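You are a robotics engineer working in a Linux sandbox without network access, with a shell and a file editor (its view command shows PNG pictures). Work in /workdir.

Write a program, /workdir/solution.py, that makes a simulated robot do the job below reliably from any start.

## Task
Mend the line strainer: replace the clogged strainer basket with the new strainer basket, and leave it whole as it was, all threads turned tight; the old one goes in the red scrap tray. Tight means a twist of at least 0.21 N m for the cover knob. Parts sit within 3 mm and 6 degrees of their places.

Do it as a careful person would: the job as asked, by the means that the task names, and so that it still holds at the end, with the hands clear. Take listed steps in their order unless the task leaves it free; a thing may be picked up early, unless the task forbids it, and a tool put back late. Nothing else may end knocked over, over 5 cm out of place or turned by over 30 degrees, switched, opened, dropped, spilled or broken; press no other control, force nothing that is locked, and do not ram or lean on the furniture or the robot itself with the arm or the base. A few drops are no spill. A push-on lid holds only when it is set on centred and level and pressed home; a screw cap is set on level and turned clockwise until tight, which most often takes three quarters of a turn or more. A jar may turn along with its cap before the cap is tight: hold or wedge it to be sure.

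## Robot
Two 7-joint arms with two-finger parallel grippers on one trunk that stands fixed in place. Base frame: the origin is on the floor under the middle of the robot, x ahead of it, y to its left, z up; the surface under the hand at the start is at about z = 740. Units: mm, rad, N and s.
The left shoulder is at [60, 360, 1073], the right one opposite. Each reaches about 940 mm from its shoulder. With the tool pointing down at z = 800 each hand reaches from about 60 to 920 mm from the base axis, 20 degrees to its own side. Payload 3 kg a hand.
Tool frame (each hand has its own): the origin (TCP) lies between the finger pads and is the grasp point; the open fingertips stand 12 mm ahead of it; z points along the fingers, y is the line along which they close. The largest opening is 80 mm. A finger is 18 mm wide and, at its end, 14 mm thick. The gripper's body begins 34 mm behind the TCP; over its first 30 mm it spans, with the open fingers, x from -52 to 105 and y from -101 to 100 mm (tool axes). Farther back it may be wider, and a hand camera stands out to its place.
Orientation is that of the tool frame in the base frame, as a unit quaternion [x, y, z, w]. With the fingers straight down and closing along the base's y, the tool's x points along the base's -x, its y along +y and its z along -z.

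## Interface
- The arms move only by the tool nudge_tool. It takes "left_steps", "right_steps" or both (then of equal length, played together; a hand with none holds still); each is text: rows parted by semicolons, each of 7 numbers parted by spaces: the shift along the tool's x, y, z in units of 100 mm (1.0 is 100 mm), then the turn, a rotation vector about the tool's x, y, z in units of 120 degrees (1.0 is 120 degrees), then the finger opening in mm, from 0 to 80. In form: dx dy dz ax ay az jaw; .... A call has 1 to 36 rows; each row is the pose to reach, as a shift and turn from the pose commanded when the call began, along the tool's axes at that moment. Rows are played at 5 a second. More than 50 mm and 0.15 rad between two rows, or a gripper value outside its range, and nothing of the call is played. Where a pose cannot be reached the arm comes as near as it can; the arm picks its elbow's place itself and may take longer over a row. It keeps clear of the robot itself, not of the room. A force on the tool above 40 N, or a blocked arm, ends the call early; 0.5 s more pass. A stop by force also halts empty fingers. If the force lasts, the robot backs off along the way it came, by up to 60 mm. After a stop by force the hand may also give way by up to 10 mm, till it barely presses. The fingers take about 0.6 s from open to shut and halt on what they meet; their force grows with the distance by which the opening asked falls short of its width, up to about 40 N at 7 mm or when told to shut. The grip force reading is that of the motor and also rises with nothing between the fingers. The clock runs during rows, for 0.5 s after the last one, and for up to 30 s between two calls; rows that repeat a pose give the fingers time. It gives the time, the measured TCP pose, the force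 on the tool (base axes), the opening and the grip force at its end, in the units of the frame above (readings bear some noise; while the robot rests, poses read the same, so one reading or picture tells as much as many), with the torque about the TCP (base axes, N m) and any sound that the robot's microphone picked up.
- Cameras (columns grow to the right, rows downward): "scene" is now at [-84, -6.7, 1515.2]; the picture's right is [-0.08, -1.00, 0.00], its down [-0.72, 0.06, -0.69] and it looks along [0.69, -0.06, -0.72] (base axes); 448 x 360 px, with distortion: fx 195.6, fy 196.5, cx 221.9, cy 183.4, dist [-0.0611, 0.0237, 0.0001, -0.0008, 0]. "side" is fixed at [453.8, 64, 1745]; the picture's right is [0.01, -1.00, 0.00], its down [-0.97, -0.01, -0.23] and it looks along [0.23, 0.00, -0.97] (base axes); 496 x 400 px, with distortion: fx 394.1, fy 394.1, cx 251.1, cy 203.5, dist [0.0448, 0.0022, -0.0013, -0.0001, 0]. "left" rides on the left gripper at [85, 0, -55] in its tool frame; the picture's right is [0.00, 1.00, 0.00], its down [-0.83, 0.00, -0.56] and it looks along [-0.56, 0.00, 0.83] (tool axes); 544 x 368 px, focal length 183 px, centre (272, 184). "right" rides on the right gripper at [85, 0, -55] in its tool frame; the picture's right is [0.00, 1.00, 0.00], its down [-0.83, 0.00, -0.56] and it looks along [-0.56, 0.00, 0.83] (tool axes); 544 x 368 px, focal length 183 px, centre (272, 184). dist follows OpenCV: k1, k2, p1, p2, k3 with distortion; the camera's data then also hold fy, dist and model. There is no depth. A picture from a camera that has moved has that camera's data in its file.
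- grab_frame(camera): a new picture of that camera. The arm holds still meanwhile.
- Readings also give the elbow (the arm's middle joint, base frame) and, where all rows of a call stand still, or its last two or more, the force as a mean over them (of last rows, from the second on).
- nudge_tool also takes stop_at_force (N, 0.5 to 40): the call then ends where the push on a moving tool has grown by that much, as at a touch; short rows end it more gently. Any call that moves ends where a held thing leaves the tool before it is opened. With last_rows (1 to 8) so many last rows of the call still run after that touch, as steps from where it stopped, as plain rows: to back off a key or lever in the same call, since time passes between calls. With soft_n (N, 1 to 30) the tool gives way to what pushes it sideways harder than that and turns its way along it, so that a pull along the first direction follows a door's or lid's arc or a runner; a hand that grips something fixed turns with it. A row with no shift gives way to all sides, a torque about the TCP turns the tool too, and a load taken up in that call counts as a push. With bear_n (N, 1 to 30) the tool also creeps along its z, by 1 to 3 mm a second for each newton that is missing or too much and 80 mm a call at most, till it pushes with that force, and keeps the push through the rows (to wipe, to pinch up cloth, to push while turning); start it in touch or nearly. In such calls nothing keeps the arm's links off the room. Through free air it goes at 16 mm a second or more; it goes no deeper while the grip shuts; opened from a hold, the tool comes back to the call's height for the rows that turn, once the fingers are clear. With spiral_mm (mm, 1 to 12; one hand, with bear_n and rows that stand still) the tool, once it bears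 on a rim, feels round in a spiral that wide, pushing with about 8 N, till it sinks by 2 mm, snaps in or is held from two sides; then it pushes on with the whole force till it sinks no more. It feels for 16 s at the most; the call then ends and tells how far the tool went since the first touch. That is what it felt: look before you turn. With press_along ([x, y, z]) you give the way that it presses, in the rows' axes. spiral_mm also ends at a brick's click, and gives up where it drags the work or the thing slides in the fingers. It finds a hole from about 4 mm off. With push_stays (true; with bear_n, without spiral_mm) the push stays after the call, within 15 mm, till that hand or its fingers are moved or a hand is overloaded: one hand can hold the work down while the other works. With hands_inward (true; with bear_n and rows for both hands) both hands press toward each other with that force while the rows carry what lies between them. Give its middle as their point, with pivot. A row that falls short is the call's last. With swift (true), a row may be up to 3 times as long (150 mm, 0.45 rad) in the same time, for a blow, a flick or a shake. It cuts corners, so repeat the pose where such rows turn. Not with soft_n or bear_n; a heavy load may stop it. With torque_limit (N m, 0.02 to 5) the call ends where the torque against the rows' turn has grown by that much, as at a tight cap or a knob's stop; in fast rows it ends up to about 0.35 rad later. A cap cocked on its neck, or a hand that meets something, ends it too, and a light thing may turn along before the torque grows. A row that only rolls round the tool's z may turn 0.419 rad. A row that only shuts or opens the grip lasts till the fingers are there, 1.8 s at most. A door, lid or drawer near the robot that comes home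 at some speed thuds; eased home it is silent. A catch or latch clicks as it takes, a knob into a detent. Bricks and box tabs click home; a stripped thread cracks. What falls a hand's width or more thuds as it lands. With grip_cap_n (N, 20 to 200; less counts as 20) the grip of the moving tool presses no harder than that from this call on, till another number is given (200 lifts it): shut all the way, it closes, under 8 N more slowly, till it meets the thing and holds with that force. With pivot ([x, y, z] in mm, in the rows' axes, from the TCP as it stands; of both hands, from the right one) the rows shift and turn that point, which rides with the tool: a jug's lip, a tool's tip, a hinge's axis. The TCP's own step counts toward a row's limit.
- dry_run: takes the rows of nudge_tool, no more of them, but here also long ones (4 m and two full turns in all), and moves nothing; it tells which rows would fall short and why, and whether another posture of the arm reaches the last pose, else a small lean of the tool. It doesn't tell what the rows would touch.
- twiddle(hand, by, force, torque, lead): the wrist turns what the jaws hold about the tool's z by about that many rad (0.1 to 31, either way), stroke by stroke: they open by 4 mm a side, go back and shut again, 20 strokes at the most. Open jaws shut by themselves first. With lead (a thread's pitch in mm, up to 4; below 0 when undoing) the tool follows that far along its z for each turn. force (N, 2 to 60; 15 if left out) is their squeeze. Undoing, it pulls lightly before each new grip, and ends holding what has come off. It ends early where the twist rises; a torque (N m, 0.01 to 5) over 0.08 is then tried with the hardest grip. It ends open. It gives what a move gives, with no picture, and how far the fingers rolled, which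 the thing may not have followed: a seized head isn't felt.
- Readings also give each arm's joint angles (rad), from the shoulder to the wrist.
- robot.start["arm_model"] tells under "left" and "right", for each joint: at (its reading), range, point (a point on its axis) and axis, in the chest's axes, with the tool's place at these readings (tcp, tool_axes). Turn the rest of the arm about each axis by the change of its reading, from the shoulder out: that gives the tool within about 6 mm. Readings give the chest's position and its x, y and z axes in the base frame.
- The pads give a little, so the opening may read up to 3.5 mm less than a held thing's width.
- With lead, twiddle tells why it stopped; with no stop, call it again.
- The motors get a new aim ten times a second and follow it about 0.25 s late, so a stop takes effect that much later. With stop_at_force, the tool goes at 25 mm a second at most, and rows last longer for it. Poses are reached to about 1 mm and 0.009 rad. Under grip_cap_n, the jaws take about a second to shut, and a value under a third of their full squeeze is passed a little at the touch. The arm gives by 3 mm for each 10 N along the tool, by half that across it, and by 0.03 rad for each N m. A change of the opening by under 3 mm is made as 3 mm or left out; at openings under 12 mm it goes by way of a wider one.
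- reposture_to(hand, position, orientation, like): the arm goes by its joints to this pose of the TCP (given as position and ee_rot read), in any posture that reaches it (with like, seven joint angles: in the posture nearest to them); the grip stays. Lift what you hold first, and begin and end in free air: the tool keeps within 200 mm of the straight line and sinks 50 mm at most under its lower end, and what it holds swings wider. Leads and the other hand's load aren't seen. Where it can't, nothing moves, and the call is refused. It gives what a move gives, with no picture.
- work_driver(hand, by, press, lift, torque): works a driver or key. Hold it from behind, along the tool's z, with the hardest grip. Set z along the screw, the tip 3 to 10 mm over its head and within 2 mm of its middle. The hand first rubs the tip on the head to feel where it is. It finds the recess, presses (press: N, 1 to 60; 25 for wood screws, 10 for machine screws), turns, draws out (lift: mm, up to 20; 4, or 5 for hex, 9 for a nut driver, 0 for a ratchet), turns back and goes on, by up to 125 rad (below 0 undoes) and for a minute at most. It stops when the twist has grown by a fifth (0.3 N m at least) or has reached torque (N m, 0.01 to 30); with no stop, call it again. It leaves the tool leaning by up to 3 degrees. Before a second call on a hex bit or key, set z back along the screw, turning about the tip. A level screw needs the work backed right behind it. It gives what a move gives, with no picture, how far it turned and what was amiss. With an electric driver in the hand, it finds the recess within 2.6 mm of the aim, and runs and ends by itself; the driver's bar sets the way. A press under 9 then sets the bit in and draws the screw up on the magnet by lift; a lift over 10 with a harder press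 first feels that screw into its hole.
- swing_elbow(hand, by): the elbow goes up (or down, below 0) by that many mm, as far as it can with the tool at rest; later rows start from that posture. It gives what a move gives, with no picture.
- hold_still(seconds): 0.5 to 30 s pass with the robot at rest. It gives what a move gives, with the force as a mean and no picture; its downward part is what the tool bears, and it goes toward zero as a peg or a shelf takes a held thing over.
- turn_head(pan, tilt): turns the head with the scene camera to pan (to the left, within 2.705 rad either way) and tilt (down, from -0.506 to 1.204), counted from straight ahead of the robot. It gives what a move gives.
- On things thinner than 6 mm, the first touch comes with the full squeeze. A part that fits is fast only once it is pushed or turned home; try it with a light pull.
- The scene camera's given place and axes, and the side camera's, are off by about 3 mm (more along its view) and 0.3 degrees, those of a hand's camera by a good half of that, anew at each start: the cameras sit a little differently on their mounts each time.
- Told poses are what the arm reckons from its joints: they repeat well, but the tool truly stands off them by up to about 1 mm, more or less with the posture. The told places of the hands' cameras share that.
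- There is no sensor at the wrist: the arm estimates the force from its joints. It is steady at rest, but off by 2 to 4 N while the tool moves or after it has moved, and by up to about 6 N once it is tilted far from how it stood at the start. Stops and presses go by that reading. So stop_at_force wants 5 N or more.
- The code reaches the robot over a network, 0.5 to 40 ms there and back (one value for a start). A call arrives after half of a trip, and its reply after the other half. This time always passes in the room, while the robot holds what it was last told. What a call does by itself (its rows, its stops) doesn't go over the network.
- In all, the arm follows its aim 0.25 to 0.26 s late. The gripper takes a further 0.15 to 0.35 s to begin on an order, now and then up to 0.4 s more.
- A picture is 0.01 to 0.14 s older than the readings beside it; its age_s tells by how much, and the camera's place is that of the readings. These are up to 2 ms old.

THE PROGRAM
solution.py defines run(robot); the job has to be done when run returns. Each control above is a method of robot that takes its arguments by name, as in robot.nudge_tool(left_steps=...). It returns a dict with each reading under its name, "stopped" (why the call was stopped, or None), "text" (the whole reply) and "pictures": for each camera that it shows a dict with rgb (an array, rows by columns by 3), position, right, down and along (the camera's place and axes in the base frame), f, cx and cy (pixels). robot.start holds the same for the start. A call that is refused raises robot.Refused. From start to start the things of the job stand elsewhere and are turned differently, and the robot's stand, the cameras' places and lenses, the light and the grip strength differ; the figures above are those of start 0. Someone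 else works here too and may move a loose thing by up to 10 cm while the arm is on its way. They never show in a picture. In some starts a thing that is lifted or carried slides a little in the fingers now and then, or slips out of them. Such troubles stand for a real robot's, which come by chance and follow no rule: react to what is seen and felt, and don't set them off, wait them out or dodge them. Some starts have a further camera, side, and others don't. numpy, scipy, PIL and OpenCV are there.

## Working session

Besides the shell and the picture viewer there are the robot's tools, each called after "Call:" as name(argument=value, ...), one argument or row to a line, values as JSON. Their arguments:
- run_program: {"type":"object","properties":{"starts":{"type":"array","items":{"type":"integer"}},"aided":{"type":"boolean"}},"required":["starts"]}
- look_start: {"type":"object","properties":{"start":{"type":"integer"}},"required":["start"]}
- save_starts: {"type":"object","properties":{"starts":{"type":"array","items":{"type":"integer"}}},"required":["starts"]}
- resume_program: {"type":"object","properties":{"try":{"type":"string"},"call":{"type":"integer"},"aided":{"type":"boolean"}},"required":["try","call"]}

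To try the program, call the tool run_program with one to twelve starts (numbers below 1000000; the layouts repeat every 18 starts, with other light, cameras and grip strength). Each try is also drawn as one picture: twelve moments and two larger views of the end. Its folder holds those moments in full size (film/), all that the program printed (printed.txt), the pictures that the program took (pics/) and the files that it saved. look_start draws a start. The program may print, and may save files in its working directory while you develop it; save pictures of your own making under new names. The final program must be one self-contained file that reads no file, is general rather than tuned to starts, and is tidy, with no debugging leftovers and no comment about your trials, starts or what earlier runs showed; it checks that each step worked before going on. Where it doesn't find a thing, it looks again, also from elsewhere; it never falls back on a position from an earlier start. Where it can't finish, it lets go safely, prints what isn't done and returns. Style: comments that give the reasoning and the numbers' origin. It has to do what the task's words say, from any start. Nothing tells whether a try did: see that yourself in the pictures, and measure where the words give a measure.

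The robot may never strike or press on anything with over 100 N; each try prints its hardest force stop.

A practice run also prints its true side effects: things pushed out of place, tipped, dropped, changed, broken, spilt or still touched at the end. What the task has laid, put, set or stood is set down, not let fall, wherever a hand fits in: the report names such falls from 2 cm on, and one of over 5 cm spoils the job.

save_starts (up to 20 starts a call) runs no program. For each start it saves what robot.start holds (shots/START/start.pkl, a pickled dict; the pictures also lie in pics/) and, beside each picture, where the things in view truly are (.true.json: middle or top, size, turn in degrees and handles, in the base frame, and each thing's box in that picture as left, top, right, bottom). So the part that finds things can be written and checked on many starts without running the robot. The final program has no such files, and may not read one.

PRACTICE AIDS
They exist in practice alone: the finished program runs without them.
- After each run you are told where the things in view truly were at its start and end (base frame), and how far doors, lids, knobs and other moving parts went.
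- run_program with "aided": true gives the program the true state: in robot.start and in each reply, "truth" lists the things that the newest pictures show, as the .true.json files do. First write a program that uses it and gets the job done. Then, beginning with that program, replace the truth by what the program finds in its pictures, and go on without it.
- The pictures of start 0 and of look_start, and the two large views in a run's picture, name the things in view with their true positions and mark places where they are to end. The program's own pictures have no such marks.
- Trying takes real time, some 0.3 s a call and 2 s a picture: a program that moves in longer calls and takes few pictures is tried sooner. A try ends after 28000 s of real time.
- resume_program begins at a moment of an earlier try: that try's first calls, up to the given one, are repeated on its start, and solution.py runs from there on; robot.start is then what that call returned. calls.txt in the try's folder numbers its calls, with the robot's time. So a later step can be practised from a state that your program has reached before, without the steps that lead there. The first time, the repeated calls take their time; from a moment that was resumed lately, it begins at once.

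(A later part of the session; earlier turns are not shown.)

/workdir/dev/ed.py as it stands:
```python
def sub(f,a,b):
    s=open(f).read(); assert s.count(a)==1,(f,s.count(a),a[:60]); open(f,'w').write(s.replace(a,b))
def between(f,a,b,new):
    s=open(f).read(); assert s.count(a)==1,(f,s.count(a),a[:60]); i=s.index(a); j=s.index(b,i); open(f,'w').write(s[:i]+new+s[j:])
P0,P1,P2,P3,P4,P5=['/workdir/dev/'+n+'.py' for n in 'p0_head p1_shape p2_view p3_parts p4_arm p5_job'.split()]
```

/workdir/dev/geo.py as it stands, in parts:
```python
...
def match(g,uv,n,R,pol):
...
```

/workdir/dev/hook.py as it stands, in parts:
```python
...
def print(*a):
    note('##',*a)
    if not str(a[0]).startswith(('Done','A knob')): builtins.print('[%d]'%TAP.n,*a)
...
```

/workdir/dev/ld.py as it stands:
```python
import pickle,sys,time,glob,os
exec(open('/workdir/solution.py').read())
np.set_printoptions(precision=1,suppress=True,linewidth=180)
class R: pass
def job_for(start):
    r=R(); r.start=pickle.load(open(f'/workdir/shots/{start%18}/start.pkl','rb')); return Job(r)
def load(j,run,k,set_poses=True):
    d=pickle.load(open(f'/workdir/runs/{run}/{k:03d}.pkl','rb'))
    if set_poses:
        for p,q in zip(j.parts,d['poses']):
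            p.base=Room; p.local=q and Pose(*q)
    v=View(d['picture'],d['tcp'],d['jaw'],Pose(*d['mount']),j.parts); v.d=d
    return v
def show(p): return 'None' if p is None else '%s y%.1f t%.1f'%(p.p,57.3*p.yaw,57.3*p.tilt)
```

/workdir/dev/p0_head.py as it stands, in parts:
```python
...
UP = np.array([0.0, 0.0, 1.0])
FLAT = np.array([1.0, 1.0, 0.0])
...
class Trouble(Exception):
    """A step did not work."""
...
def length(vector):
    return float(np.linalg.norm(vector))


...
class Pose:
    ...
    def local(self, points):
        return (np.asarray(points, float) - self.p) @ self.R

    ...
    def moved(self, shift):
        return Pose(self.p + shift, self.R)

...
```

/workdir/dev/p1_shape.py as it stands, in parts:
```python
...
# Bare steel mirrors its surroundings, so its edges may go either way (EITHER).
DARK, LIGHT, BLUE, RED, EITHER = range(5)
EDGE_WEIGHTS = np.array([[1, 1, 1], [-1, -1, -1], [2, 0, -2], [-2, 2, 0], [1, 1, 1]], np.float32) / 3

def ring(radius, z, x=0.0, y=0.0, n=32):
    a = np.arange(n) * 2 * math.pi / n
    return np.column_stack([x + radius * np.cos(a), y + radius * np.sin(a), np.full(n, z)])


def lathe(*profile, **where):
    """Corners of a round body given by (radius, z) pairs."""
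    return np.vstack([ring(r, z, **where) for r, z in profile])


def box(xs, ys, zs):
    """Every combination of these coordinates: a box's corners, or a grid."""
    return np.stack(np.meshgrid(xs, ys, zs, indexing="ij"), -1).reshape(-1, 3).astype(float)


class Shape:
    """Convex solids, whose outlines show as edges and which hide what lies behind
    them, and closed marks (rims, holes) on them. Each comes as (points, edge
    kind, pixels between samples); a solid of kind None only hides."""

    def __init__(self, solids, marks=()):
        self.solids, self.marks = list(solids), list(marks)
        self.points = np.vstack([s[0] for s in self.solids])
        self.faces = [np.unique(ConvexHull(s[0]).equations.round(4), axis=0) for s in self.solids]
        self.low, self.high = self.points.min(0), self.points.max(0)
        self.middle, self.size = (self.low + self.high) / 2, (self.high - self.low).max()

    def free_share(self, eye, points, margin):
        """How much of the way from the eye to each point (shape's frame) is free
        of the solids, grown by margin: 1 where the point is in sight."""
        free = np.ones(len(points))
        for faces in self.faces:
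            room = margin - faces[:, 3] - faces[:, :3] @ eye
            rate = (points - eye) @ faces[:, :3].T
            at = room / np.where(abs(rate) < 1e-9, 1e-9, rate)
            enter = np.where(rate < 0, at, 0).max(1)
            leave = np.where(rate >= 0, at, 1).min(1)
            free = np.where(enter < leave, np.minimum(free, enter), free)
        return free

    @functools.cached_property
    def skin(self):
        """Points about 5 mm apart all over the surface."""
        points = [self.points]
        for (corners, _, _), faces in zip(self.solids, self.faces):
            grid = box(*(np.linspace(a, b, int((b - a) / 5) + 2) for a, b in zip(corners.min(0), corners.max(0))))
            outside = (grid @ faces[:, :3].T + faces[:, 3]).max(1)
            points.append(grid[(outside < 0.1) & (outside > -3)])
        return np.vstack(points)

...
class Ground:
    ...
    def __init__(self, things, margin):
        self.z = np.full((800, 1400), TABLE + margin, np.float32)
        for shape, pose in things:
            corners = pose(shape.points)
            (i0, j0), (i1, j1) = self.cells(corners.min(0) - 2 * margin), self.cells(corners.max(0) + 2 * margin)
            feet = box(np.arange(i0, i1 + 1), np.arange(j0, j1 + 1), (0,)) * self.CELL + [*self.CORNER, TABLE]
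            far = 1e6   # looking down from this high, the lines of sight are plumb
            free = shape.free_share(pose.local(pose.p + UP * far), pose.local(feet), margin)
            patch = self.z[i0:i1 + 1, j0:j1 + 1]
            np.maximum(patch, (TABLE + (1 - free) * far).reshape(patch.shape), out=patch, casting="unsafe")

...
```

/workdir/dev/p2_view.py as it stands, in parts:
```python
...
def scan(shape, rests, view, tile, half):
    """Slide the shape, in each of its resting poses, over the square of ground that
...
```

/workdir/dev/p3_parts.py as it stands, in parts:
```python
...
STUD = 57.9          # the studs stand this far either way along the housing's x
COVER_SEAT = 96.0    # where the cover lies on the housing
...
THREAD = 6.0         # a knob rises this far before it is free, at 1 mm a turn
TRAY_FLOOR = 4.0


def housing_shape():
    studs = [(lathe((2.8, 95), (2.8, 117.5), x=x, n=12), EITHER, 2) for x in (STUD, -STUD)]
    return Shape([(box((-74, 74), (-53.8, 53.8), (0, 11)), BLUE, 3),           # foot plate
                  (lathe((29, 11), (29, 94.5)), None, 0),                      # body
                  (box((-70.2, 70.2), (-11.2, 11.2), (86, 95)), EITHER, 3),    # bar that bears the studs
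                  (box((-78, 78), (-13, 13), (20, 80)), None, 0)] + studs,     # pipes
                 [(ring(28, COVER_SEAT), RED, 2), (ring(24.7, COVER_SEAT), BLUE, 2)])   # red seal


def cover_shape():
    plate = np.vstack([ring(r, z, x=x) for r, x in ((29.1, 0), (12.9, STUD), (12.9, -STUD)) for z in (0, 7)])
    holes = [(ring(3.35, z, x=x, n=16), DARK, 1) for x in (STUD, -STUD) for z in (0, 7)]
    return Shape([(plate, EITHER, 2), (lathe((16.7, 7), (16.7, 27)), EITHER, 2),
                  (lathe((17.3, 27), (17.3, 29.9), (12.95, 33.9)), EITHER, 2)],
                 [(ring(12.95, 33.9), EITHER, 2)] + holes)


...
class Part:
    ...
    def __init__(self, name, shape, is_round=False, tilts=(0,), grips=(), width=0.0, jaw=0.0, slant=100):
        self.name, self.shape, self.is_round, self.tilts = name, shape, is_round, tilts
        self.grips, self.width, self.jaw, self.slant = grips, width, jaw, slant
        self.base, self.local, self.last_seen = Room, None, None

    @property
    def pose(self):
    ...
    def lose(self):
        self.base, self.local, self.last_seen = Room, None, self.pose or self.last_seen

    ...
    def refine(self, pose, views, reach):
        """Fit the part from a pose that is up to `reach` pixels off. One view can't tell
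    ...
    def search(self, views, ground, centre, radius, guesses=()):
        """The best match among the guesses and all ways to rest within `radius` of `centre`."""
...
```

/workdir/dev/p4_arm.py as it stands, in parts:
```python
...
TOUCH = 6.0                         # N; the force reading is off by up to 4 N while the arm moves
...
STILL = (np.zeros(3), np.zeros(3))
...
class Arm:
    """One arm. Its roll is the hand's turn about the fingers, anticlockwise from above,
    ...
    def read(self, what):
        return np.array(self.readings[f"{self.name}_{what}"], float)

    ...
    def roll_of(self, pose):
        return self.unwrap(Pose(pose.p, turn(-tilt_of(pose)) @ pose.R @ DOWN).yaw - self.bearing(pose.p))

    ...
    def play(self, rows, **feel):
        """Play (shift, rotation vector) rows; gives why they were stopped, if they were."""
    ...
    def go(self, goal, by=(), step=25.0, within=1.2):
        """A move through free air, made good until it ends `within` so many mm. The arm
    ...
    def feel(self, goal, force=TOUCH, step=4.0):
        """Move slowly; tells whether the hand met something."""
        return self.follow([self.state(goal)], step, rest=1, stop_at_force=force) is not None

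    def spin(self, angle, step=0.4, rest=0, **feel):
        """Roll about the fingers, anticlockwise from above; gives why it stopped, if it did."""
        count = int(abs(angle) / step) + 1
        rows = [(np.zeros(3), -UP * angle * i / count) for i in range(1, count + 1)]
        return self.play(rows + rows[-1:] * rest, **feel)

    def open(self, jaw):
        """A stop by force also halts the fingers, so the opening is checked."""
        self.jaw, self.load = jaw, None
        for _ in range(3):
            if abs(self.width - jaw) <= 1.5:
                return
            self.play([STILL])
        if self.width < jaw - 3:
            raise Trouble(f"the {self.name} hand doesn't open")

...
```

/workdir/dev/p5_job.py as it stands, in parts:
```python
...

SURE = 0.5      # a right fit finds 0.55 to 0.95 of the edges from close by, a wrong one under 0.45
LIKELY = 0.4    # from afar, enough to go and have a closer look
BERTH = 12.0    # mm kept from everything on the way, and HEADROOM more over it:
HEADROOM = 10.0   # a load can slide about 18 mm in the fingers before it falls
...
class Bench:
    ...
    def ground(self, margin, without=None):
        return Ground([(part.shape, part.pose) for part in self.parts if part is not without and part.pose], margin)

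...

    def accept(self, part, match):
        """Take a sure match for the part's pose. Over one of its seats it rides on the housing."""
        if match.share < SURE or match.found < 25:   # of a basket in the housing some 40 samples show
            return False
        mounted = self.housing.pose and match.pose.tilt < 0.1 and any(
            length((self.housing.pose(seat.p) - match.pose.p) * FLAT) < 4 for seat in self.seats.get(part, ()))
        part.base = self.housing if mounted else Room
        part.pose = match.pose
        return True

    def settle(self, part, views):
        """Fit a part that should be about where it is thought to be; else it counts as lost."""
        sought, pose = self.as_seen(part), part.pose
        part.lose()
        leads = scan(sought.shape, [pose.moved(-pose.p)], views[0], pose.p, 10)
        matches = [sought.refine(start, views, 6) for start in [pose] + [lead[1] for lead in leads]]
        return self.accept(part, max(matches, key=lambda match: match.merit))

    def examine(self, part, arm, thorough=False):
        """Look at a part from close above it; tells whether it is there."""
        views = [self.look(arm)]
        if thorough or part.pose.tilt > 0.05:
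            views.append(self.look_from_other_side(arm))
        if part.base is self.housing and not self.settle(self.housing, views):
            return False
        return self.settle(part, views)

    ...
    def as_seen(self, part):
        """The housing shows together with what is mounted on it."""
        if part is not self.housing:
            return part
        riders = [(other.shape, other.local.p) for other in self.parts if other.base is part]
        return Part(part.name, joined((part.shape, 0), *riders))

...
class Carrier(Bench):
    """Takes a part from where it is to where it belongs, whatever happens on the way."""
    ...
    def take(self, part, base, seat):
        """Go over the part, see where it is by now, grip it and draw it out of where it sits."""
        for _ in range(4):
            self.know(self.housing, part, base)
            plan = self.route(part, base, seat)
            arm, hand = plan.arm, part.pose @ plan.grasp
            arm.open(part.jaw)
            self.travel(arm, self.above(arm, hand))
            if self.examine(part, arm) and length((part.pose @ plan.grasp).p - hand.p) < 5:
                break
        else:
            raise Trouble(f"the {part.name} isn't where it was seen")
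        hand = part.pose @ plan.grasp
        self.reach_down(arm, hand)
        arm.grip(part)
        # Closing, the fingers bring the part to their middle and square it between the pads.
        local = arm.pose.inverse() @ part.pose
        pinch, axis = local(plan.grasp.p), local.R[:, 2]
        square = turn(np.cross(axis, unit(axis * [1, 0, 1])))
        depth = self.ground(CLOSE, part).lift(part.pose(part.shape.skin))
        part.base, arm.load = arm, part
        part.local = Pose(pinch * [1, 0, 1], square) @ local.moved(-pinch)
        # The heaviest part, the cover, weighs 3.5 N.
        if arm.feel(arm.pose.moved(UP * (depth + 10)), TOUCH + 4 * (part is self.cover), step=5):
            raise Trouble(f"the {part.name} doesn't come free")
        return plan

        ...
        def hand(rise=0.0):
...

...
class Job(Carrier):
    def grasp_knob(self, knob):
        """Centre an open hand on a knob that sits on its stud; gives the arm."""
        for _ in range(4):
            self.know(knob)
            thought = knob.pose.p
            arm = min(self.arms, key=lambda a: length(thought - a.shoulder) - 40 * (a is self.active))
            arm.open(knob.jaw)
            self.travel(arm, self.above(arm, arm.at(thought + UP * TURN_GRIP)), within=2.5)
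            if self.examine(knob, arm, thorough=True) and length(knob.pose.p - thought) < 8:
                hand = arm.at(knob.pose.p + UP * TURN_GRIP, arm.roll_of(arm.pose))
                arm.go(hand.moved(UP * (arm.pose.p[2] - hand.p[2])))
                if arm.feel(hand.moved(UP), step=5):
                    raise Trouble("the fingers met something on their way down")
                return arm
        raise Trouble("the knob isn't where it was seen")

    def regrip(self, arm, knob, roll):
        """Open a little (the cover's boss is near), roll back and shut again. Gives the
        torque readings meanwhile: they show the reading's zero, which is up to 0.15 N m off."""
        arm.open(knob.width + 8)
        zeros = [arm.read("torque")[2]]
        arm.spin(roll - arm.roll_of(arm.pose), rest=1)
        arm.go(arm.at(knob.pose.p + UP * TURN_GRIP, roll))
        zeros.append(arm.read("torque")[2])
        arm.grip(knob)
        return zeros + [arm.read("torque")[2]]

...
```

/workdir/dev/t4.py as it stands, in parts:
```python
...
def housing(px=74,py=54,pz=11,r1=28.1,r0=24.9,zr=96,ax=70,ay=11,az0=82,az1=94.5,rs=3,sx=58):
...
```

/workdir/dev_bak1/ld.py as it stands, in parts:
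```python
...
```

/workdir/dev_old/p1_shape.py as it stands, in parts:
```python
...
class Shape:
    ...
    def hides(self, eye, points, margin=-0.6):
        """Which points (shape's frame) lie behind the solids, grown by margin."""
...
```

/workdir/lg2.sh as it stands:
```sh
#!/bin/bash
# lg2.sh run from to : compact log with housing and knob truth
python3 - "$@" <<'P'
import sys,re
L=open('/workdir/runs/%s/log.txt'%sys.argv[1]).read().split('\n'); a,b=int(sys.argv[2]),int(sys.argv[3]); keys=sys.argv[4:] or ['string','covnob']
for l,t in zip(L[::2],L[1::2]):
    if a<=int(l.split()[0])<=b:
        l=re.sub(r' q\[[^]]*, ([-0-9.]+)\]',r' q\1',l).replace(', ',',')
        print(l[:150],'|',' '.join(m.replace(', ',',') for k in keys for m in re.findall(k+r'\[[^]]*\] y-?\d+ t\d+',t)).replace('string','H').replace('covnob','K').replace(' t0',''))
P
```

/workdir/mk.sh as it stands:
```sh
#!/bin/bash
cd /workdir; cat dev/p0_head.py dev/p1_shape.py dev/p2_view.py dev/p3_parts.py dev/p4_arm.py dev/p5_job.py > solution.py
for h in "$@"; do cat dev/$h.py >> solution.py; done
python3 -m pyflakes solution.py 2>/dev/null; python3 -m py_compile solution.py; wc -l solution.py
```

```bash
cd /workdir && python3 - <<'E'
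exec(open('/workdir/dev/ed.py').read())
sub(P1,'''DARK, LIGHT, BLUE, RED, EITHER = range(5)
''','''DARK, LIGHT, BLUE, RED, EITHER = range(5)
''')
between(P1,'class Shape:','    @functools.cached_property','''class Shape:
    """Convex solids, whose outlines show as edges and which hide what lies behind them,
    and closed marks (rims, holes) on them. Each comes as (points, edge kind, pixels between
    samples); a solid of kind None only hides. `hollows` are in the way, but hide nothing."""

    def __init__(self, solids, marks=(), hollows=()):
        self.solids, self.marks = list(solids), list(marks)
        self.bodies = [solid[0] for solid in self.solids] + list(hollows)
        self.points = np.vstack(self.bodies)
        self.faces = [np.unique(ConvexHull(body).equations.round(4), axis=0) for body in self.bodies]
        self.low, self.high = self.points.min(0), self.points.max(0)
        self.middle, self.size = (self.low + self.high) / 2, (self.high - self.low).max()

    def free_share(self, eye, points, margin, hollows=False):
        """How much of the way from the eye to each point (shape's frame) is free
        of the solids, grown by margin: 1 where the point is in sight."""
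        free = np.ones(len(points))
        for faces in self.faces if hollows else self.faces[:len(self.solids)]:
            room = margin - faces[:, 3] - faces[:, :3] @ eye
            rate = faces[:, :3] @ (points - eye).T
            at = room[:, None] / np.where(abs(rate) < 1e-9, 1e-9, rate)
            enter = np.where(rate < 0, at, 0).max(0)
            leave = np.where(rate >= 0, at, 1).min(0)
            free = np.where(enter < leave, np.minimum(free, enter), free)
        return free

''')
sub(P1,'for (corners, _, _), faces in zip(self.solids, self.faces):','for corners, faces in zip(self.bodies, self.faces):')
sub(P1,'pose.local(feet), margin)','pose.local(feet), margin, hollows=True)')
between(P3,'def housing_shape','def cover_shape','''def housing_shape():
    solids = [(box((-74, 74), (-53.8, 53.8), (0, 11)), BLUE, 3),    # foot plate
              (lathe((29, 11), (29, 91.5), n=16), None, 0),          # body
              (box((-78, 78), (-13, 13), (20, 80)), None, 0)]        # pipes
    for end in (1, -1):                                              # lugs and their studs
        solids += [(box((27 * end, 70.2 * end), (-11.2, 11.2), (86, 95)), EITHER, 3),
                   (lathe((2.8, 95), (2.8, 117.5), x=STUD * end, n=12), EITHER, 2)]
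    seal = [(ring(28, COVER_SEAT), RED, 2), (ring(24.7, COVER_SEAT), BLUE, 2)]
    return Shape(solids, seal, [lathe((29, 91.5), (28, COVER_SEAT), n=16)])


''')
between(P5,'    def accept(self','    def examine(self','''    def accept(self, part, match):
        """Take a sure match for the part's pose. Over one of its seats it rides on the housing."""
        if match.share < part.sure or match.found < 30:
            part.doubted = match
            return False
        # If a doubted match proves right, the part is harder to see in this light than thought.
        if part.doubted and part.doubted.pose and length(part.doubted.pose.p - match.pose.p) < 2:
            part.sure = np.clip(0.85 * part.doubted.share, 0.3, part.sure)
        mounted = self.housing.pose and match.pose.tilt < 0.1 and any(
            length((self.housing.pose(seat.p) - match.pose.p) * FLAT) < 4 for seat in self.seats.get(part, ()))
        part.base, part.doubted = self.housing if mounted else Room, None
        part.pose = match.pose
        return True

    def settle(self, part, views):
        """Fit a part that should be about where it is thought to be; else it counts as lost."""
        sought, pose = self.as_seen(part), part.pose
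        part.lose()
        leads = scan(sought.shape, [pose.moved(-pose.p)], views[0], pose.p, 10)
        matches = [sought.refine(start, views, 6) for start in [pose] + [lead[1] for lead in leads]]
        return self.accept(part, max(matches, key=lambda match: match.merit))

''')
sub(P3,'''        self.base, self.local, self.last_seen = Room, None, None
''','''        self.base, self.local, self.last_seen = Room, None, None
        self.sure, self.doubted = SURE, None
''')
sub(P5,'''SURE = 0.5      # a right fit finds 0.55 to 0.95 of the edges from close by, a wrong one under 0.45
LIKELY = 0.4    # from afar, enough to go and have a closer look
''','')
sub(P3,'''TRAY_FLOOR = 4.0
''','''TRAY_FLOOR = 4.0
SURE = 0.5           # from close by a right fit finds 0.55 to 0.95 of the edges, a wrong one under 0.45
LIKELY = 0.4         # from afar, enough to go and have a closer look
''')
sub(P5,'''        # The heaviest part, the cover, weighs 3.5 N.
        if arm.feel(arm.pose.moved(UP * (depth + 10)), TOUCH + 4 * (part is self.cover), step=5):''','''        # The cover weighs 3.5 N and a basket rubs; a knob that is still fast mustn't tip the housing.
        if arm.feel(arm.pose.moved(UP * (depth + 10)), TOUCH if part in self.knobs else 2 * TOUCH, step=5):''')
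between(P4,'    def spin(self','    def open(self','''    def spin(self, angle, step=0.4, rest=0, rise=0.0, **feel):
        """Rise, then roll about the fingers, anticlockwise from above; gives why it stopped, if it did."""
        count = int(abs(angle) / step) + 1
        rows = [(-UP * rise, -UP * angle * i / count) for i in range(0 if rise else 1, count + 1)]
        stopped = self.play(rows + rows[-1:] * rest, **feel)
        if stopped and not feel:
            raise Trouble(f"the {self.name} hand was stopped while it turned: {stopped}")
        return stopped

''')
sub(P5,'''        """Open a little (the cover's boss is near), roll back and shut again. Gives the
        torque readings meanwhile: they show the reading's zero, which is up to 0.15 N m off."""''','''        """Open a little, roll back 7 mm higher (else the fingers graze the cover's boss) and shut again.
        Gives the torque readings meanwhile: they show the reading's zero, which is up to 0.15 N m off."""''')
sub(P5,'''arm.spin(roll - arm.roll_of(arm.pose), rest=1)
        arm.go(''','''arm.spin(roll - arm.roll_of(arm.pose), rest=1, rise=7)
        arm.go(''')
sub(P5,'''                if arm.feel(hand.moved(UP), step=5):''','''                if arm.feel(hand.moved(UP * 3), step=5):''')
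E
./mk.sh; cat > /tmp/a.py <<'E'
exec(open('/workdir/dev/ld.py').read())
def tr(v,name): return [t['centre'] for t in v.d['truth'] if t['name'].startswith(name) and 'centre' in t]
for run,ks,idx in [('018_start11',(30,31),6),('018_start15',(21,22),6),('018_start21',(21,22),6),('018_start11',(27,),6),('018_start15',(18,),6),('018_start11',(38,),7),('018_start15',(28,),7),('018_start21',(28,),7)]:
    j=job_for(11); V=[load(j,run,k) for k in ks]; p=j.parts[idx]; p.base=Room; p.local=j.housing.pose@j.seats[p][0]
    h=j.housing; h0=h.pose; h.local=None; m=h.refine(h0,V,6); h.local=m.pose; print(run,ks,'housing s%.2f f%d'%(m.share,m.found),show(m.pose),tr(V[-1],'strainer h'))
    p0=p.pose; p.local=None
    if len(V)>1: m=p.search(V,j.ground(0),p0.p,0,[p0.moved(UP*r) for r in range(-6,78,3)])
    else: m=p.refine(p0,V,6)
    print('    basket s%.2f f%d'%(m.share,m.found),show(m.pose),tr(V[-1],p.name[:3]))
E
python3 /tmp/a.py | cut -c1-150
```

```text
1343 solution.py
018_start11 (30, 31) housing s0.91 f743 [719.3  50.3 740. ] y90.3 t0.0 [[720.0, 50.0, 799.0]]
    basket s0.92 f250 [719.7  50.4 761.8] y91.6 t0.0 [[720.0, 50.0, 811.0]]
018_start15 (21, 22) housing s0.87 f705 [719.9  -0.4 740. ] y90.1 t0.0 [[720.0, 0.0, 799.0]]
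    basket s0.94 f243 [719.4  -1.2 761.8] y92.1 t0.0 [[719.0, -1.0, 811.0]]
018_start21 (21, 22) housing s0.87 f704 [719.8  49.1 740. ] y90.2 t0.0 [[720.0, 50.0, 799.0]]
    basket s0.89 f230 [720.2  47.9 761.8] y92.4 t0.4 [[720.0, 49.0, 811.0]]
018_start11 (27,) housing s0.90 f378 [719.3  50.3 740. ] y90.2 t0.0 [[720.0, 50.0, 799.0]]
    basket s0.89 f126 [719.2  50.3 762. ] y89.8 t0.0 [[720.0, 50.0, 811.0]]
018_start15 (18,) housing s0.91 f373 [719.9  -0.2 740. ] y90.2 t0.0 [[720.0, 0.0, 799.0]]
    basket s0.88 f123 [719.8  -0.2 762. ] y89.9 t0.0 [[720.0, 0.0, 811.0]]
018_start11 (38,) housing s0.90 f374 [719.2  50.3 740. ] y90.2 t0.0 [[720.0, 50.0, 799.0]]
    basket s0.87 f125 [718.5  49.9 762. ] y90.3 t0.0 [[719.0, 49.0, 811.0]]
018_start15 (28,) housing s0.90 f371 [719.9  -0.3 740. ] y90.2 t0.0 [[720.0, 0.0, 799.0]]
    basket s0.91 f126 [719.4  -0.8 762. ] y90.2 t0.0 [[719.0, -1.0, 811.0]]
018_start21 (28,) housing s0.82 f338 [720.3  49.1 740. ] y90.4 t0.0 [[720.0, 50.0, 799.0]]
    basket s0.94 f130 [720.4  49.1 762. ] y90.3 t0.0 [[720.0, 50.0, 811.0]]
```

```bash
cd /workdir && cat > dev/drop.py <<'E'


# ===== injected drops =====
import random,zlib
DROP={'rows':None,'n':0,'rng':None}
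_rd=Carrier.reach_down
def rd(job,arm,hand):
    if DROP['rng'] is None: DROP['rng']=random.Random(zlib.crc32(np.asarray(TAP.start['pictures']['left']['rgb']).tobytes())+SEED)
    r=DROP['rng']; DROP['rows']=r.randint(6,34) if DROP['n']<MOST and r.random()<CHANCE else None
    return _rd(job,arm,hand)
Carrier.reach_down=rd
_play=Arm.play
def play(arm,rows,**feel):
    if arm.load is not None and DROP['rows'] is not None:
        k=DROP['rows']
        if len(rows)>k:
            DROP['rows']=None; DROP['n']+=1
            if k: _play(arm,rows[:k],**feel)
            print('INJECTED DROP',arm.load.name,show(arm.load.pose))
            arm.robot.nudge_tool(**{arm.name+'_steps':'0 0 0 0 0 0 %d'%(arm.load.width+8)})
            return _play(arm,[STILL]*2)
        DROP['rows']-=len(rows)
    return _play(arm,rows,**feel)
Arm.play=play
SEED,MOST,CHANCE=1,3,0.4
E
./mk.sh hook drop
```

```text
1432 solution.py
```

Call:
run_program(
  starts=[12,2,4,6,7,9],
  aided=true,
)

```text
start 12: the program ran to its end; ended at 792 s after 245 calls; force stops 0; side effects: none; picture: runs/019_start12/film.png
truly, at the start (base frame, mm): new strainer basket middle [649.0, 59.0, 789.0], turned -154.0 degrees; strainer cover middle [770.0, 100.0, 853.0], turned -90.0 degrees; cover knob middle [770.0, 158.0, 852.0], turned -90.0 degrees; cover knob middle [770.0, 42.0, 852.0], turned -90.0 degrees; red scrap tray top [854.0, -129.0, 744.0], turned -101.0 degrees; red scrap tray middle [854.0, -129.0, 755.0], turned -101.0 degrees
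truly, at the end (base frame, mm): new strainer basket middle [649.0, 59.0, 789.0], turned -154.0 degrees; strainer cover middle [753.0, 101.0, 867.0], turned -98.0 degrees; cover knob middle [770.0, 240.0, 749.0], turned -158.0 degrees; cover knob middle [730.0, -40.0, 749.0], turned -171.0 degrees; red scrap tray top [854.0, -129.0, 744.0], turned -101.0 degrees
[129] INJECTED DROP knob [729.1 -40.4 795.1] y45.0 t0.3
[131] Trying again: the knob slipped out of the fingers
[166] Trying again: the cover slipped out of the fingers
[194] Trying again: no arm gets there to look
[196] Trying again: no hand can take the cover where it lies
[206] Trying again: no hand can take the cover where it lies
[212] Trying again: no arm gets there to look
[214] Trying again: no hand can take the cover where it lies
[231] Trying again: no arm gets there to look
[233] Trying again: no hand can take the cover where it lies
[240] Trying again: no arm gets there to look
[242] Trying again: no hand can take the cover where it lies
[244] Giving up: it didn't work in 10 tries. Not done: take off the cover; put the clogged basket in the scrap tray; put the new basket in the housing; put the cover back; screw the second knob tight; screw the first knob tight; see that the clogged basket is still in the tray.

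start 2: the program ran to its end; ended at 736 s after 393 calls; force stops 0; side effects: none; picture: runs/019_start2/film.png
truly, at the start (base frame, mm): new strainer basket middle [577.0, 142.0, 789.0], turned 175.0 degrees; strainer cover middle [770.0, 150.0, 853.0], turned -90.0 degrees; cover knob middle [770.0, 208.0, 852.0], turned -90.0 degrees; cover knob middle [770.0, 92.0, 852.0], turned -90.0 degrees; red scrap tray top [642.0, -65.0, 744.0], turned -59.0 degrees; strainer housing middle [770.0, 150.0, 799.0], turned -90.0 degrees; red scrap tray middle [642.0, -65.0, 755.0], turned -59.0 degrees
truly, at the end (base frame, mm): new strainer basket middle [769.0, 150.0, 811.0], turned -170.0 degrees; strainer cover middle [769.0, 149.0, 853.0], turned -90.0 degrees; cover knob middle [769.0, 208.0, 852.0], turned -177.0 degrees; cover knob middle [769.0, 92.0, 852.0], turned -156.0 degrees; clogged strainer basket middle [641.0, -65.0, 793.0], turned -104.0 degrees; red scrap tray top [642.0, -65.0, 744.0], turned -59.0 degrees
[309] INJECTED DROP knob [769.8 206.6 852.1] y74.4 t0.0

start 4: the program ran to its end; ended at 773 s after 329 calls; force stops 0; side effects: none; picture: runs/019_start4/film.png
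truly, at the start (base frame, mm): new strainer basket middle [626.0, 181.0, 789.0], turned -79.0 degrees; strainer cover middle [720.0, 50.0, 853.0], turned -90.0 degrees; cover knob middle [720.0, 108.0, 852.0], turned -90.0 degrees; cover knob middle [720.0, -8.0, 852.0], turned -90.0 degrees; red scrap tray top [721.0, -182.0, 744.0], turned -119.0 degrees; red scrap tray middle [721.0, -182.0, 755.0], turned -119.0 degrees; strainer housing middle [720.0, 50.0, 799.0], turned -90.0 degrees
truly, at the end (base frame, mm): new strainer basket middle [413.0, -291.0, 761.0], turned -175.0 degrees; strainer cover middle [540.0, -10.0, 757.0], turned -89.0 degrees; cover knob middle [600.0, 91.0, 749.0], turned -166.0 degrees; cover knob middle [620.0, -70.0, 749.0], turned -122.0 degrees; clogged strainer basket middle [721.0, -183.0, 793.0], turned -105.0 degrees; red scrap tray top [721.0, -182.0, 744.0], turned -119.0 degrees
[68] INJECTED DROP knob [600.1  89.9 791.2] y45.9 t0.6
[70] Trying again: the knob slipped out of the fingers
[207] INJECTED DROP new basket [672.7 115.4 846.1] y-7.3 t0.2
[209] Trying again: the new basket slipped out of the fingers
[257] INJECTED DROP new basket [ 476.9 -235.3  786.9] y-175.9 t86.2
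[259] Trying again: the new basket slipped out of the fingers
[284] Trying again: no arm gets there to look
[293] Trying again: the left arm falls 295 mm short
[299] Trying again: the left arm falls 314 mm short
[305] Trying again: the left arm falls 333 mm short
[311] Trying again: the left arm falls 352 mm short
[317] Trying again: the left arm falls 356 mm short
[321] Giving up: the left arm falls 18 mm short. Not done: put the new basket in the housing; put the cover back; screw the second knob tight; screw the first knob tight; see that the clogged basket is still in the tray.
[322] The left hand may not be clear: a move was refused: row 1 steps farther than a row can; nothing moved
[328] The right hand may not be clear: the right arm falls 11 mm short

start 6: the program ran to its end; ended at 946 s after 481 calls; force stops 0; side effects: none; picture: runs/019_start6/film.png
truly, at the start (base frame, mm): new strainer basket middle [665.0, 292.0, 789.0], turned 10.0 degrees; strainer cover middle [720.0, 50.0, 853.0], turned -90.0 degrees; cover knob middle [720.0, 108.0, 852.0], turned -90.0 degrees; cover knob middle [720.0, -8.0, 852.0], turned -90.0 degrees; red scrap tray top [761.0, -146.0, 744.0], turned -62.0 degrees; red scrap tray middle [761.0, -146.0, 755.0], turned -62.0 degrees; strainer housing middle [720.0, 50.0, 799.0], turned -90.0 degrees
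truly, at the end (base frame, mm): new strainer basket middle [719.0, 51.0, 811.0], turned -20.0 degrees; strainer cover middle [718.0, 51.0, 853.0], turned -91.0 degrees; cover knob middle [719.0, 108.0, 852.0], turned -156.0 degrees; cover knob middle [719.0, -8.0, 852.0], turned -155.0 degrees; clogged strainer basket middle [759.0, -148.0, 793.0], turned -107.0 degrees; red scrap tray top [761.0, -146.0, 744.0], turned -62.0 degrees
[127] INJECTED DROP knob [663.1 -43.4 843.1] y90.1 t0.1
[129] Trying again: the knob slipped out of the fingers
[183] INJECTED DROP clogged basket [718.4  50.6 840. ] y90.3 t0.0
[185] Trying again: the clogged basket slipped out of the fingers
[203] INJECTED DROP clogged basket [717.3  48.9 849.2] y86.6 t0.5
[205] Trying again: the clogged basket slipped out of the fingers

start 7: the program ran to its end; ended at 1100 s after 525 calls; force stops 0; side effects: none; picture: runs/019_start7/film.png
truly, at the start (base frame, mm): new strainer basket middle [908.0, 157.0, 789.0], turned -90.0 degrees; strainer cover middle [770.0, 50.0, 853.0], turned -90.0 degrees; cover knob middle [770.0, 108.0, 852.0], turned -90.0 degrees; cover knob middle [770.0, -8.0, 852.0], turned -90.0 degrees; red scrap tray top [836.0, -140.0, 744.0], turned -83.0 degrees; strainer housing middle [770.0, 50.0, 799.0], turned -90.0 degrees; red scrap tray middle [836.0, -140.0, 755.0], turned -83.0 degrees
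truly, at the end (base frame, mm): new strainer basket middle [769.0, 47.0, 811.0], turned -112.0 degrees; strainer cover middle [770.0, 45.0, 853.0], turned -90.0 degrees; cover knob middle [770.0, 104.0, 852.0], turned -161.0 degrees; cover knob middle [770.0, -12.0, 852.0], turned -169.0 degrees; clogged strainer basket middle [833.0, -141.0, 793.0], turned -103.0 degrees; red scrap tray top [836.0, -140.0, 744.0], turned -83.0 degrees
[150] Trying again: the cover slipped out of the fingers
[185] Trying again: the clogged basket slipped out of the fingers
[224] Trying again: the new basket slipped out of the fingers
[242] INJECTED DROP new basket [768.8  49.3 819.9] y-85.6 t0.5
[244] Trying again: the new basket slipped out of the fingers
[262] INJECTED DROP new basket [769.3  48.8 834.2] y-86.6 t0.1
[264] Trying again: the new basket slipped out of the fingers
[282] INJECTED DROP new basket [769.   48.8 849. ] y-86.6 t0.1
[284] Trying again: the new basket slipped out of the fingers

start 9: the program ran to its end; ended at 763 s after 389 calls; force stops 0; side effects: none; picture: runs/019_start9/film.png
truly, at the start (base frame, mm): new strainer basket middle [579.0, 140.0, 789.0], turned 78.0 degrees; strainer cover middle [720.0, 50.0, 853.0], turned -90.0 degrees; cover knob middle [720.0, 108.0, 852.0], turned -90.0 degrees; cover knob middle [720.0, -8.0, 852.0], turned -90.0 degrees; red scrap tray top [717.0, -183.0, 744.0], turned -96.0 degrees; red scrap tray middle [717.0, -183.0, 755.0], turned -96.0 degrees; strainer housing middle [720.0, 50.0, 799.0], turned -90.0 degrees; leaflet middle [945.0, 192.0, 873.0], turned -78.0 degrees
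truly, at the end (base frame, mm): new strainer basket middle [715.0, 46.0, 811.0], turned 74.0 degrees; strainer cover middle [716.0, 45.0, 853.0], turned -94.0 degrees; cover knob middle [719.0, 104.0, 852.0], turned 168.0 degrees; cover knob middle [711.0, -11.0, 852.0], turned -179.0 degrees; clogged strainer basket middle [715.0, -183.0, 793.0], turned -111.0 degrees; red scrap tray top [717.0, -183.0, 744.0], turned -96.0 degrees; red scrap tray middle [717.0, -183.0, 755.0], turned -96.0 degrees
```

```bash
cd /workdir && awk '{n=substr($1,2)+0} n>=150 && n<=215' runs/019_start12/out.txt | cut -c1-150; ./lg2.sh 019_start12 160 170 strver | cut -c1-250
```

```text
[151 t348]   grip knob pic 19 d [-0.  -0.1  0.4] rot [-0.1 -0.  -0. ] err [ 0.1 -0.5 -0.4] truetilt 0
[153 t353]   let go knob off [ 0.5 -0.2 -0.2] F [ 0.5 -0.1  2. ]
[156 t356]   accept knob pic 20 True s0.93 f65 [729.4 -40.7 740. ] y19.2 t0.0 err [-0.6 -0.7 -0.3] truetilt 0
[156 t356] ## Done: take off the second knob
[156 t356]  route cover left lean 0->0 roll 0.1->0.0 h 26.0 to [629. 199. 740.] y90.2 t0.0 0.9s
[160 t362]   accept housing pic 21 True s0.65 f350 [769.4  99.4 740. ] y90.1 t0.0 err [-0.6 -0.6 -0.2] truetilt 0
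[160 t362]   accept cover pic 21 True s0.60 f226 [769.6  99.5 836. ] y89.6 t0.0 err [-0.4 -0.5 -0. ] truetilt 0
[166 t372] ## Trying again: the cover slipped out of the fingers
[173 t384]   search cover pic 23 s0.63 f86 [892.3 171.7 776.6] y-80.4 t134.0 err [ 127.2   69.5 -102.2] truetilt 40 10s
[177 t405]   search cover pic 25 s0.00 f0 [727.3 129.5 872.3] y89.7 t0.3 err [-25.6  28.4  22.2] truetilt 40 3s
[177 t405]   accept cover pic 25 False s0.00 f0 [727.3 129.5 872.3] y89.7 t0.3 err [-25.6  28.4  22.2] truetilt 40
[180 t417]   search cover pic 26 s0.73 f47 [ 824.6 -115.6  780. ] y82.9 t121.6 err [  85.6 -220.3  -95.9] truetilt 40 42s
[185 t462]   search cover pic 28 s0.00 f0 [727.3 129.5 872.3] y89.7 t0.3 err [-25.6  28.4  22.2] truetilt 40 2s
[185 t462]   accept cover pic 28 False s0.00 f0 [727.3 129.5 872.3] y89.7 t0.3 err [-25.6  28.4  22.2] truetilt 40
[187 t470]   search cover pic 29 s0.73 f97 [772.  103.4 850.2] y85.4 t34.0 err [ 9.6  1.3 -2.7] truetilt 40 53s
[192 t514]   search cover pic 31 s0.13 f23 [737.7 129.5 729.1] y93.0 t17.6 err [ -20.3   27.5 -121.7] truetilt 40 2s
[192 t514]   accept cover pic 31 False s0.13 f23 [737.7 129.5 729.1] y93.0 t17.6 err [ -20.3   27.5 -121.7] truetilt 40
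[194 t519]   search cover pic 32 s0.42 f74 [233.6 234.5 774.6] y71.7 t173.3 err [-517.5  134.1 -109.2] truetilt 40 39s
[194 t519] ## Trying again: no arm gets there to look
[196 t553] ## Trying again: no hand can take the cover where it lies
[202 t569]   search cover pic 34 s0.59 f211 [410.6 145.6 762.4] y-94.9 t108.1 err [-358.5   44.5 -109.9] truetilt 40 6s
[206 t588]   search cover pic 36 s0.53 f62 [230.9 231.7 766.1] y75.4 t163.0 err [-517.3  132.1 -117.1] truetilt 40 2s
[206 t588]   accept cover pic 36 True s0.53 f62 [230.9 231.7 766.1] y75.4 t163.0 err [-517.3  132.1 -117.1] truetilt 40
[206 t588] ## Trying again: no hand can take the cover where it lies
[212 t607]   search cover pic 38 s0.53 f242 [412.2 300.7 755.3] y-89.4 t108.2 err [-356.9  199.6 -117. ] truetilt 40 7s
[212 t607] ## Trying again: no arm gets there to look
[214 t618] ## Trying again: no hand can take the cover where it lies
161 t363.5 l r3  p[770.0,99.3,897.3] F[0.5,-0.4,0.6] T[0.02,-0.07,0.11] w47.8 q0.09  | strver[770,100,853] y-90
162 t365.8 l r9 stop=6.0 p[769.6,99.9,862.3] F[0.4,-0.2,1.3] T[-0.02,-0.06,0.03] w47.8 q0.08  | strver[770,100,853] y-90
163 t366.9 l r3  p[769.3,98.9,862.3] F[-0.1,0.7,0.4] T[-0.11,-0.03,-0.01] w47.8 q0.09  | strver[770,100,853] y-90
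164 t368.4 l r1  p[769.4,98.7,862.3] F[-1.2,1.3,4.5] T[0.13,-0.1,0.07] w33.1 q0.09  | strver[770,99,853] y-90
165 t370.7 l r9 stop=12.0 p[769.4,99.3,899.1] F[1.8,0.0,-2.3] T[-0.01,0.3,0.11] w33.1 q0.09  | strver[770,99,890] y-90
166 t371.9 l r18  p[727.4,129.4,898.6] F[1.0,-0.5,1.2] T[0.04,0.03,0.04] w8.6 q0.07 stopped in row 4 (left hand): the held thing left the tool; the co | strver[753,101,867] y-98 t40
167 t373.0 l r1  p[727.2,129.3,898.9] F[0.9,-0.7,0.7] T[-0.02,0.03,0.02] w16.8 q0.07  | strver[753,101,867] y-98 t40
168 t374.5 l r5  p[727.0,129.5,930.1] F[0.0,0.7,-0.3] T[-0.06,-0.13,-0.04] w16.8 q0.07  | strver[753,101,867] y-98 t40
170 t378.6 l r5  p[727.3,129.3,990.1] F[-0.6,-1.7,-0.1] T[0.18,-0.13,-0.07] w16.8 q0.01  | strver[753,101,867] y-98 t40
```

```bash
cd /workdir && awk '{n=substr($1,2)+0} n>=200' runs/019_start4/out.txt | cut -c1-150; cat vk.py
```

```text
[207 t441] ## INJECTED DROP new basket [672.7 115.4 846.1] y-7.3 t0.2
[209 t444] ## Trying again: the new basket slipped out of the fingers
[215 t454]   search new basket pic 29 s0.79 f170 [663.3 124.5 761.6] y-159.9 t90.0 err [0.2 0.2 0.6] truetilt 90 12s
[219 t476]   search new basket pic 31 s0.74 f294 [663.3 124.5 761. ] y-160.0 t89.7 err [0.3 0.2 0.3] truetilt 90 2s
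[219 t476]   accept new basket pic 31 True s0.74 f294 [663.3 124.5 761. ] y20.0 t89.7 err [0.3 0.2 0.3] truetilt 90
[219 t476]  route new basket right lean 7->0 roll 1.1->-1.5 h 91.0 to [ 470.6 -240.6  761.1] y-170.5 t90.0 0.8s
[225 t498]   accept new basket pic 33 True s0.81 f338 [662.3 124.8 761.1] y19.8 t89.7 err [-0.6  0.5  0.3] truetilt 90
[234 t520]   grip new basket pic 34 d [ 0.3 -0.8  0.5] rot [1.3 0.2 0. ] err [-0.1 -0.9 -0.4] truetilt 90
[236 t523]   let go new basket off [-0.6  0.2 -1. ] F [ 0.4 -0.9  1.1]
[242 t536]   search new basket pic 36 s0.67 f147 [ 470.1 -240.3  758.7] y-171.3 t90.0 err [-0.4 -0.4 -2.3] truetilt 90 5s
[246 t554]   search new basket pic 38 s0.67 f308 [ 469.9 -239.6  760.3] y-170.8 t90.0 err [-0.1  0.4 -0.7] truetilt 90 2s
[246 t554]   accept new basket pic 38 True s0.67 f308 [ 469.9 -239.6  760.3] y-170.8 t90.0 err [-0.1  0.4 -0.7] truetilt 90
[246 t554]  route new basket right lean 35->55 roll 1.7->0.0 h 91.0 to [ 478.9 -289.6  740. ] y99.5 t0.0 0.7s
[250 t567]   accept new basket pic 40 True s0.74 f341 [ 470.2 -239.4  761. ] y-170.8 t90.0 err [0.2 0.6 0. ] truetilt 90
[257 t582] ## INJECTED DROP new basket [ 476.9 -235.3  786.9] y-175.9 t86.2
[259 t584] ## Trying again: the new basket slipped out of the fingers
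[265 t600]   search new basket pic 42 s0.57 f26 [718.8  46.4 761.3] y90.6 t0.0 err [305.8 337.4  50. ] truetilt 90 5s
[269 t617]   search new basket pic 44 s0.00 f0 [ 477.2 -235.5  786.3] y-176.0 t85.8 err [68.2  6.  29. ] truetilt 90 1s
[269 t617]   accept new basket pic 44 False s0.00 f0 [ 477.2 -235.5  786.3] y-176.0 t85.8 err [68.2  6.  29. ] truetilt 90
[272 t628]   search new basket pic 45 s0.75 f65 [ 414.7 -237.3  752.7] y6.4 t82.7 err [ 7.   4.7 -1.9] truetilt 90 17s
[276 t652]   search new basket pic 47 s0.00 f0 [718.9  50.4 756. ] y90.6 t0.0 err [305.9 341.4  44.7] truetilt 90 1s
[276 t652]   accept new basket pic 47 False s0.00 f0 [718.9  50.4 756. ] y-89.4 t0.0 err [305.9 341.4  44.7] truetilt 90
[278 t659]   search new basket pic 48 s0.82 f88 [270.8 -91.8 754. ] y178.2 t89.6 err [-140.6  248.8   -6.7] truetilt 90 22s
[282 t689]   search new basket pic 50 s0.00 f0 [ 477.2 -235.5  786.3] y-176.0 t85.8 err [68.2  6.  29. ] truetilt 90 1s
[282 t689]   accept new basket pic 50 False s0.00 f0 [ 477.2 -235.5  786.3] y-176.0 t85.8 err [68.2  6.  29. ] truetilt 90
[284 t694]   search new basket pic 51 s0.72 f41 [ 222.7 -305.5  760.9] y0.2 t90.0 err [-190.2  -64.2   -0.1] truetilt 90 19s
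[284 t694] ## Trying again: no arm gets there to look
[286 t715]  route new basket left lean 0->0 roll -3.4->-0.5 h 91.0 to [ 484.8 -359.   761.1] y-173.2 t90.0 0.3s
[293 t735] ## Trying again: the left arm falls 295 mm short
[295 t739]  route new basket left lean 0->0 roll -3.4->-0.5 h 91.0 to [ 484.8 -359.   761.1] y-173.2 t90.0 0.5s
[299 t742] ## Trying again: the left arm falls 314 mm short
[301 t746]  route new basket left lean 0->0 roll -3.4->-0.5 h 91.0 to [ 484.8 -359.   761.1] y-173.2 t90.0 0.3s
[305 t750] ## Trying again: the left arm falls 333 mm short
[307 t753]  route new basket left lean 0->0 roll -3.4->-0.5 h 91.0 to [ 484.8 -359.   761.1] y-173.2 t90.0 0.3s
[311 t756] ## Trying again: the left arm falls 352 mm short
[313 t760]  route new basket left lean 0->0 roll -3.4->-0.5 h 91.0 to [ 484.8 -359.   761.1] y-173.2 t90.0 0.3s
[317 t763] ## Trying again: the left arm falls 356 mm short
[321 t766] ## Giving up: the left arm falls 18 mm short. Not done: put the new basket in the housing; put the cover back; screw the second knob tight;
[322 t767] ## The left hand may not be clear: a move was refused: row 1 steps farther than a row can; nothing moved
[328 t773] ## The right hand may not be clear: the right arm falls 11 mm short
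import sys,pickle
from PIL import Image, ImageDraw
import numpy as np
out,cols,k,crop=sys.argv[1],int(sys.argv[2]),float(sys.argv[3]),sys.argv[4]
ims=[]
for f in sys.argv[5:]:
    d=pickle.load(open(f,'rb')); im=Image.fromarray((255*(d['picture']['rgb']/255.)**.7).astype(np.uint8))
    if crop!='-': im=im.crop(tuple(map(int,crop.split(','))))
    im=im.resize((int(im.width*k),int(im.height*k)),Image.LANCZOS)
    ImageDraw.Draw(im).text((2,2),f[-32:],fill=(255,255,0)); ims.append(im)
W,H=max(i.width for i in ims),max(i.height for i in ims)
M=Image.new('RGB',(W*cols,H*((len(ims)+cols-1)//cols)))
for i,im in enumerate(ims): M.paste(im,((i%cols)*W,(i//cols)*H))
M.save(out)
```

```bash
cd /workdir && python3 vk.py v/a.png 2 1 - runs/019_start12/0{22,23,30,31}.pkl runs/019_start4/0{41,42}.pkl
```

```text
(no output)
```

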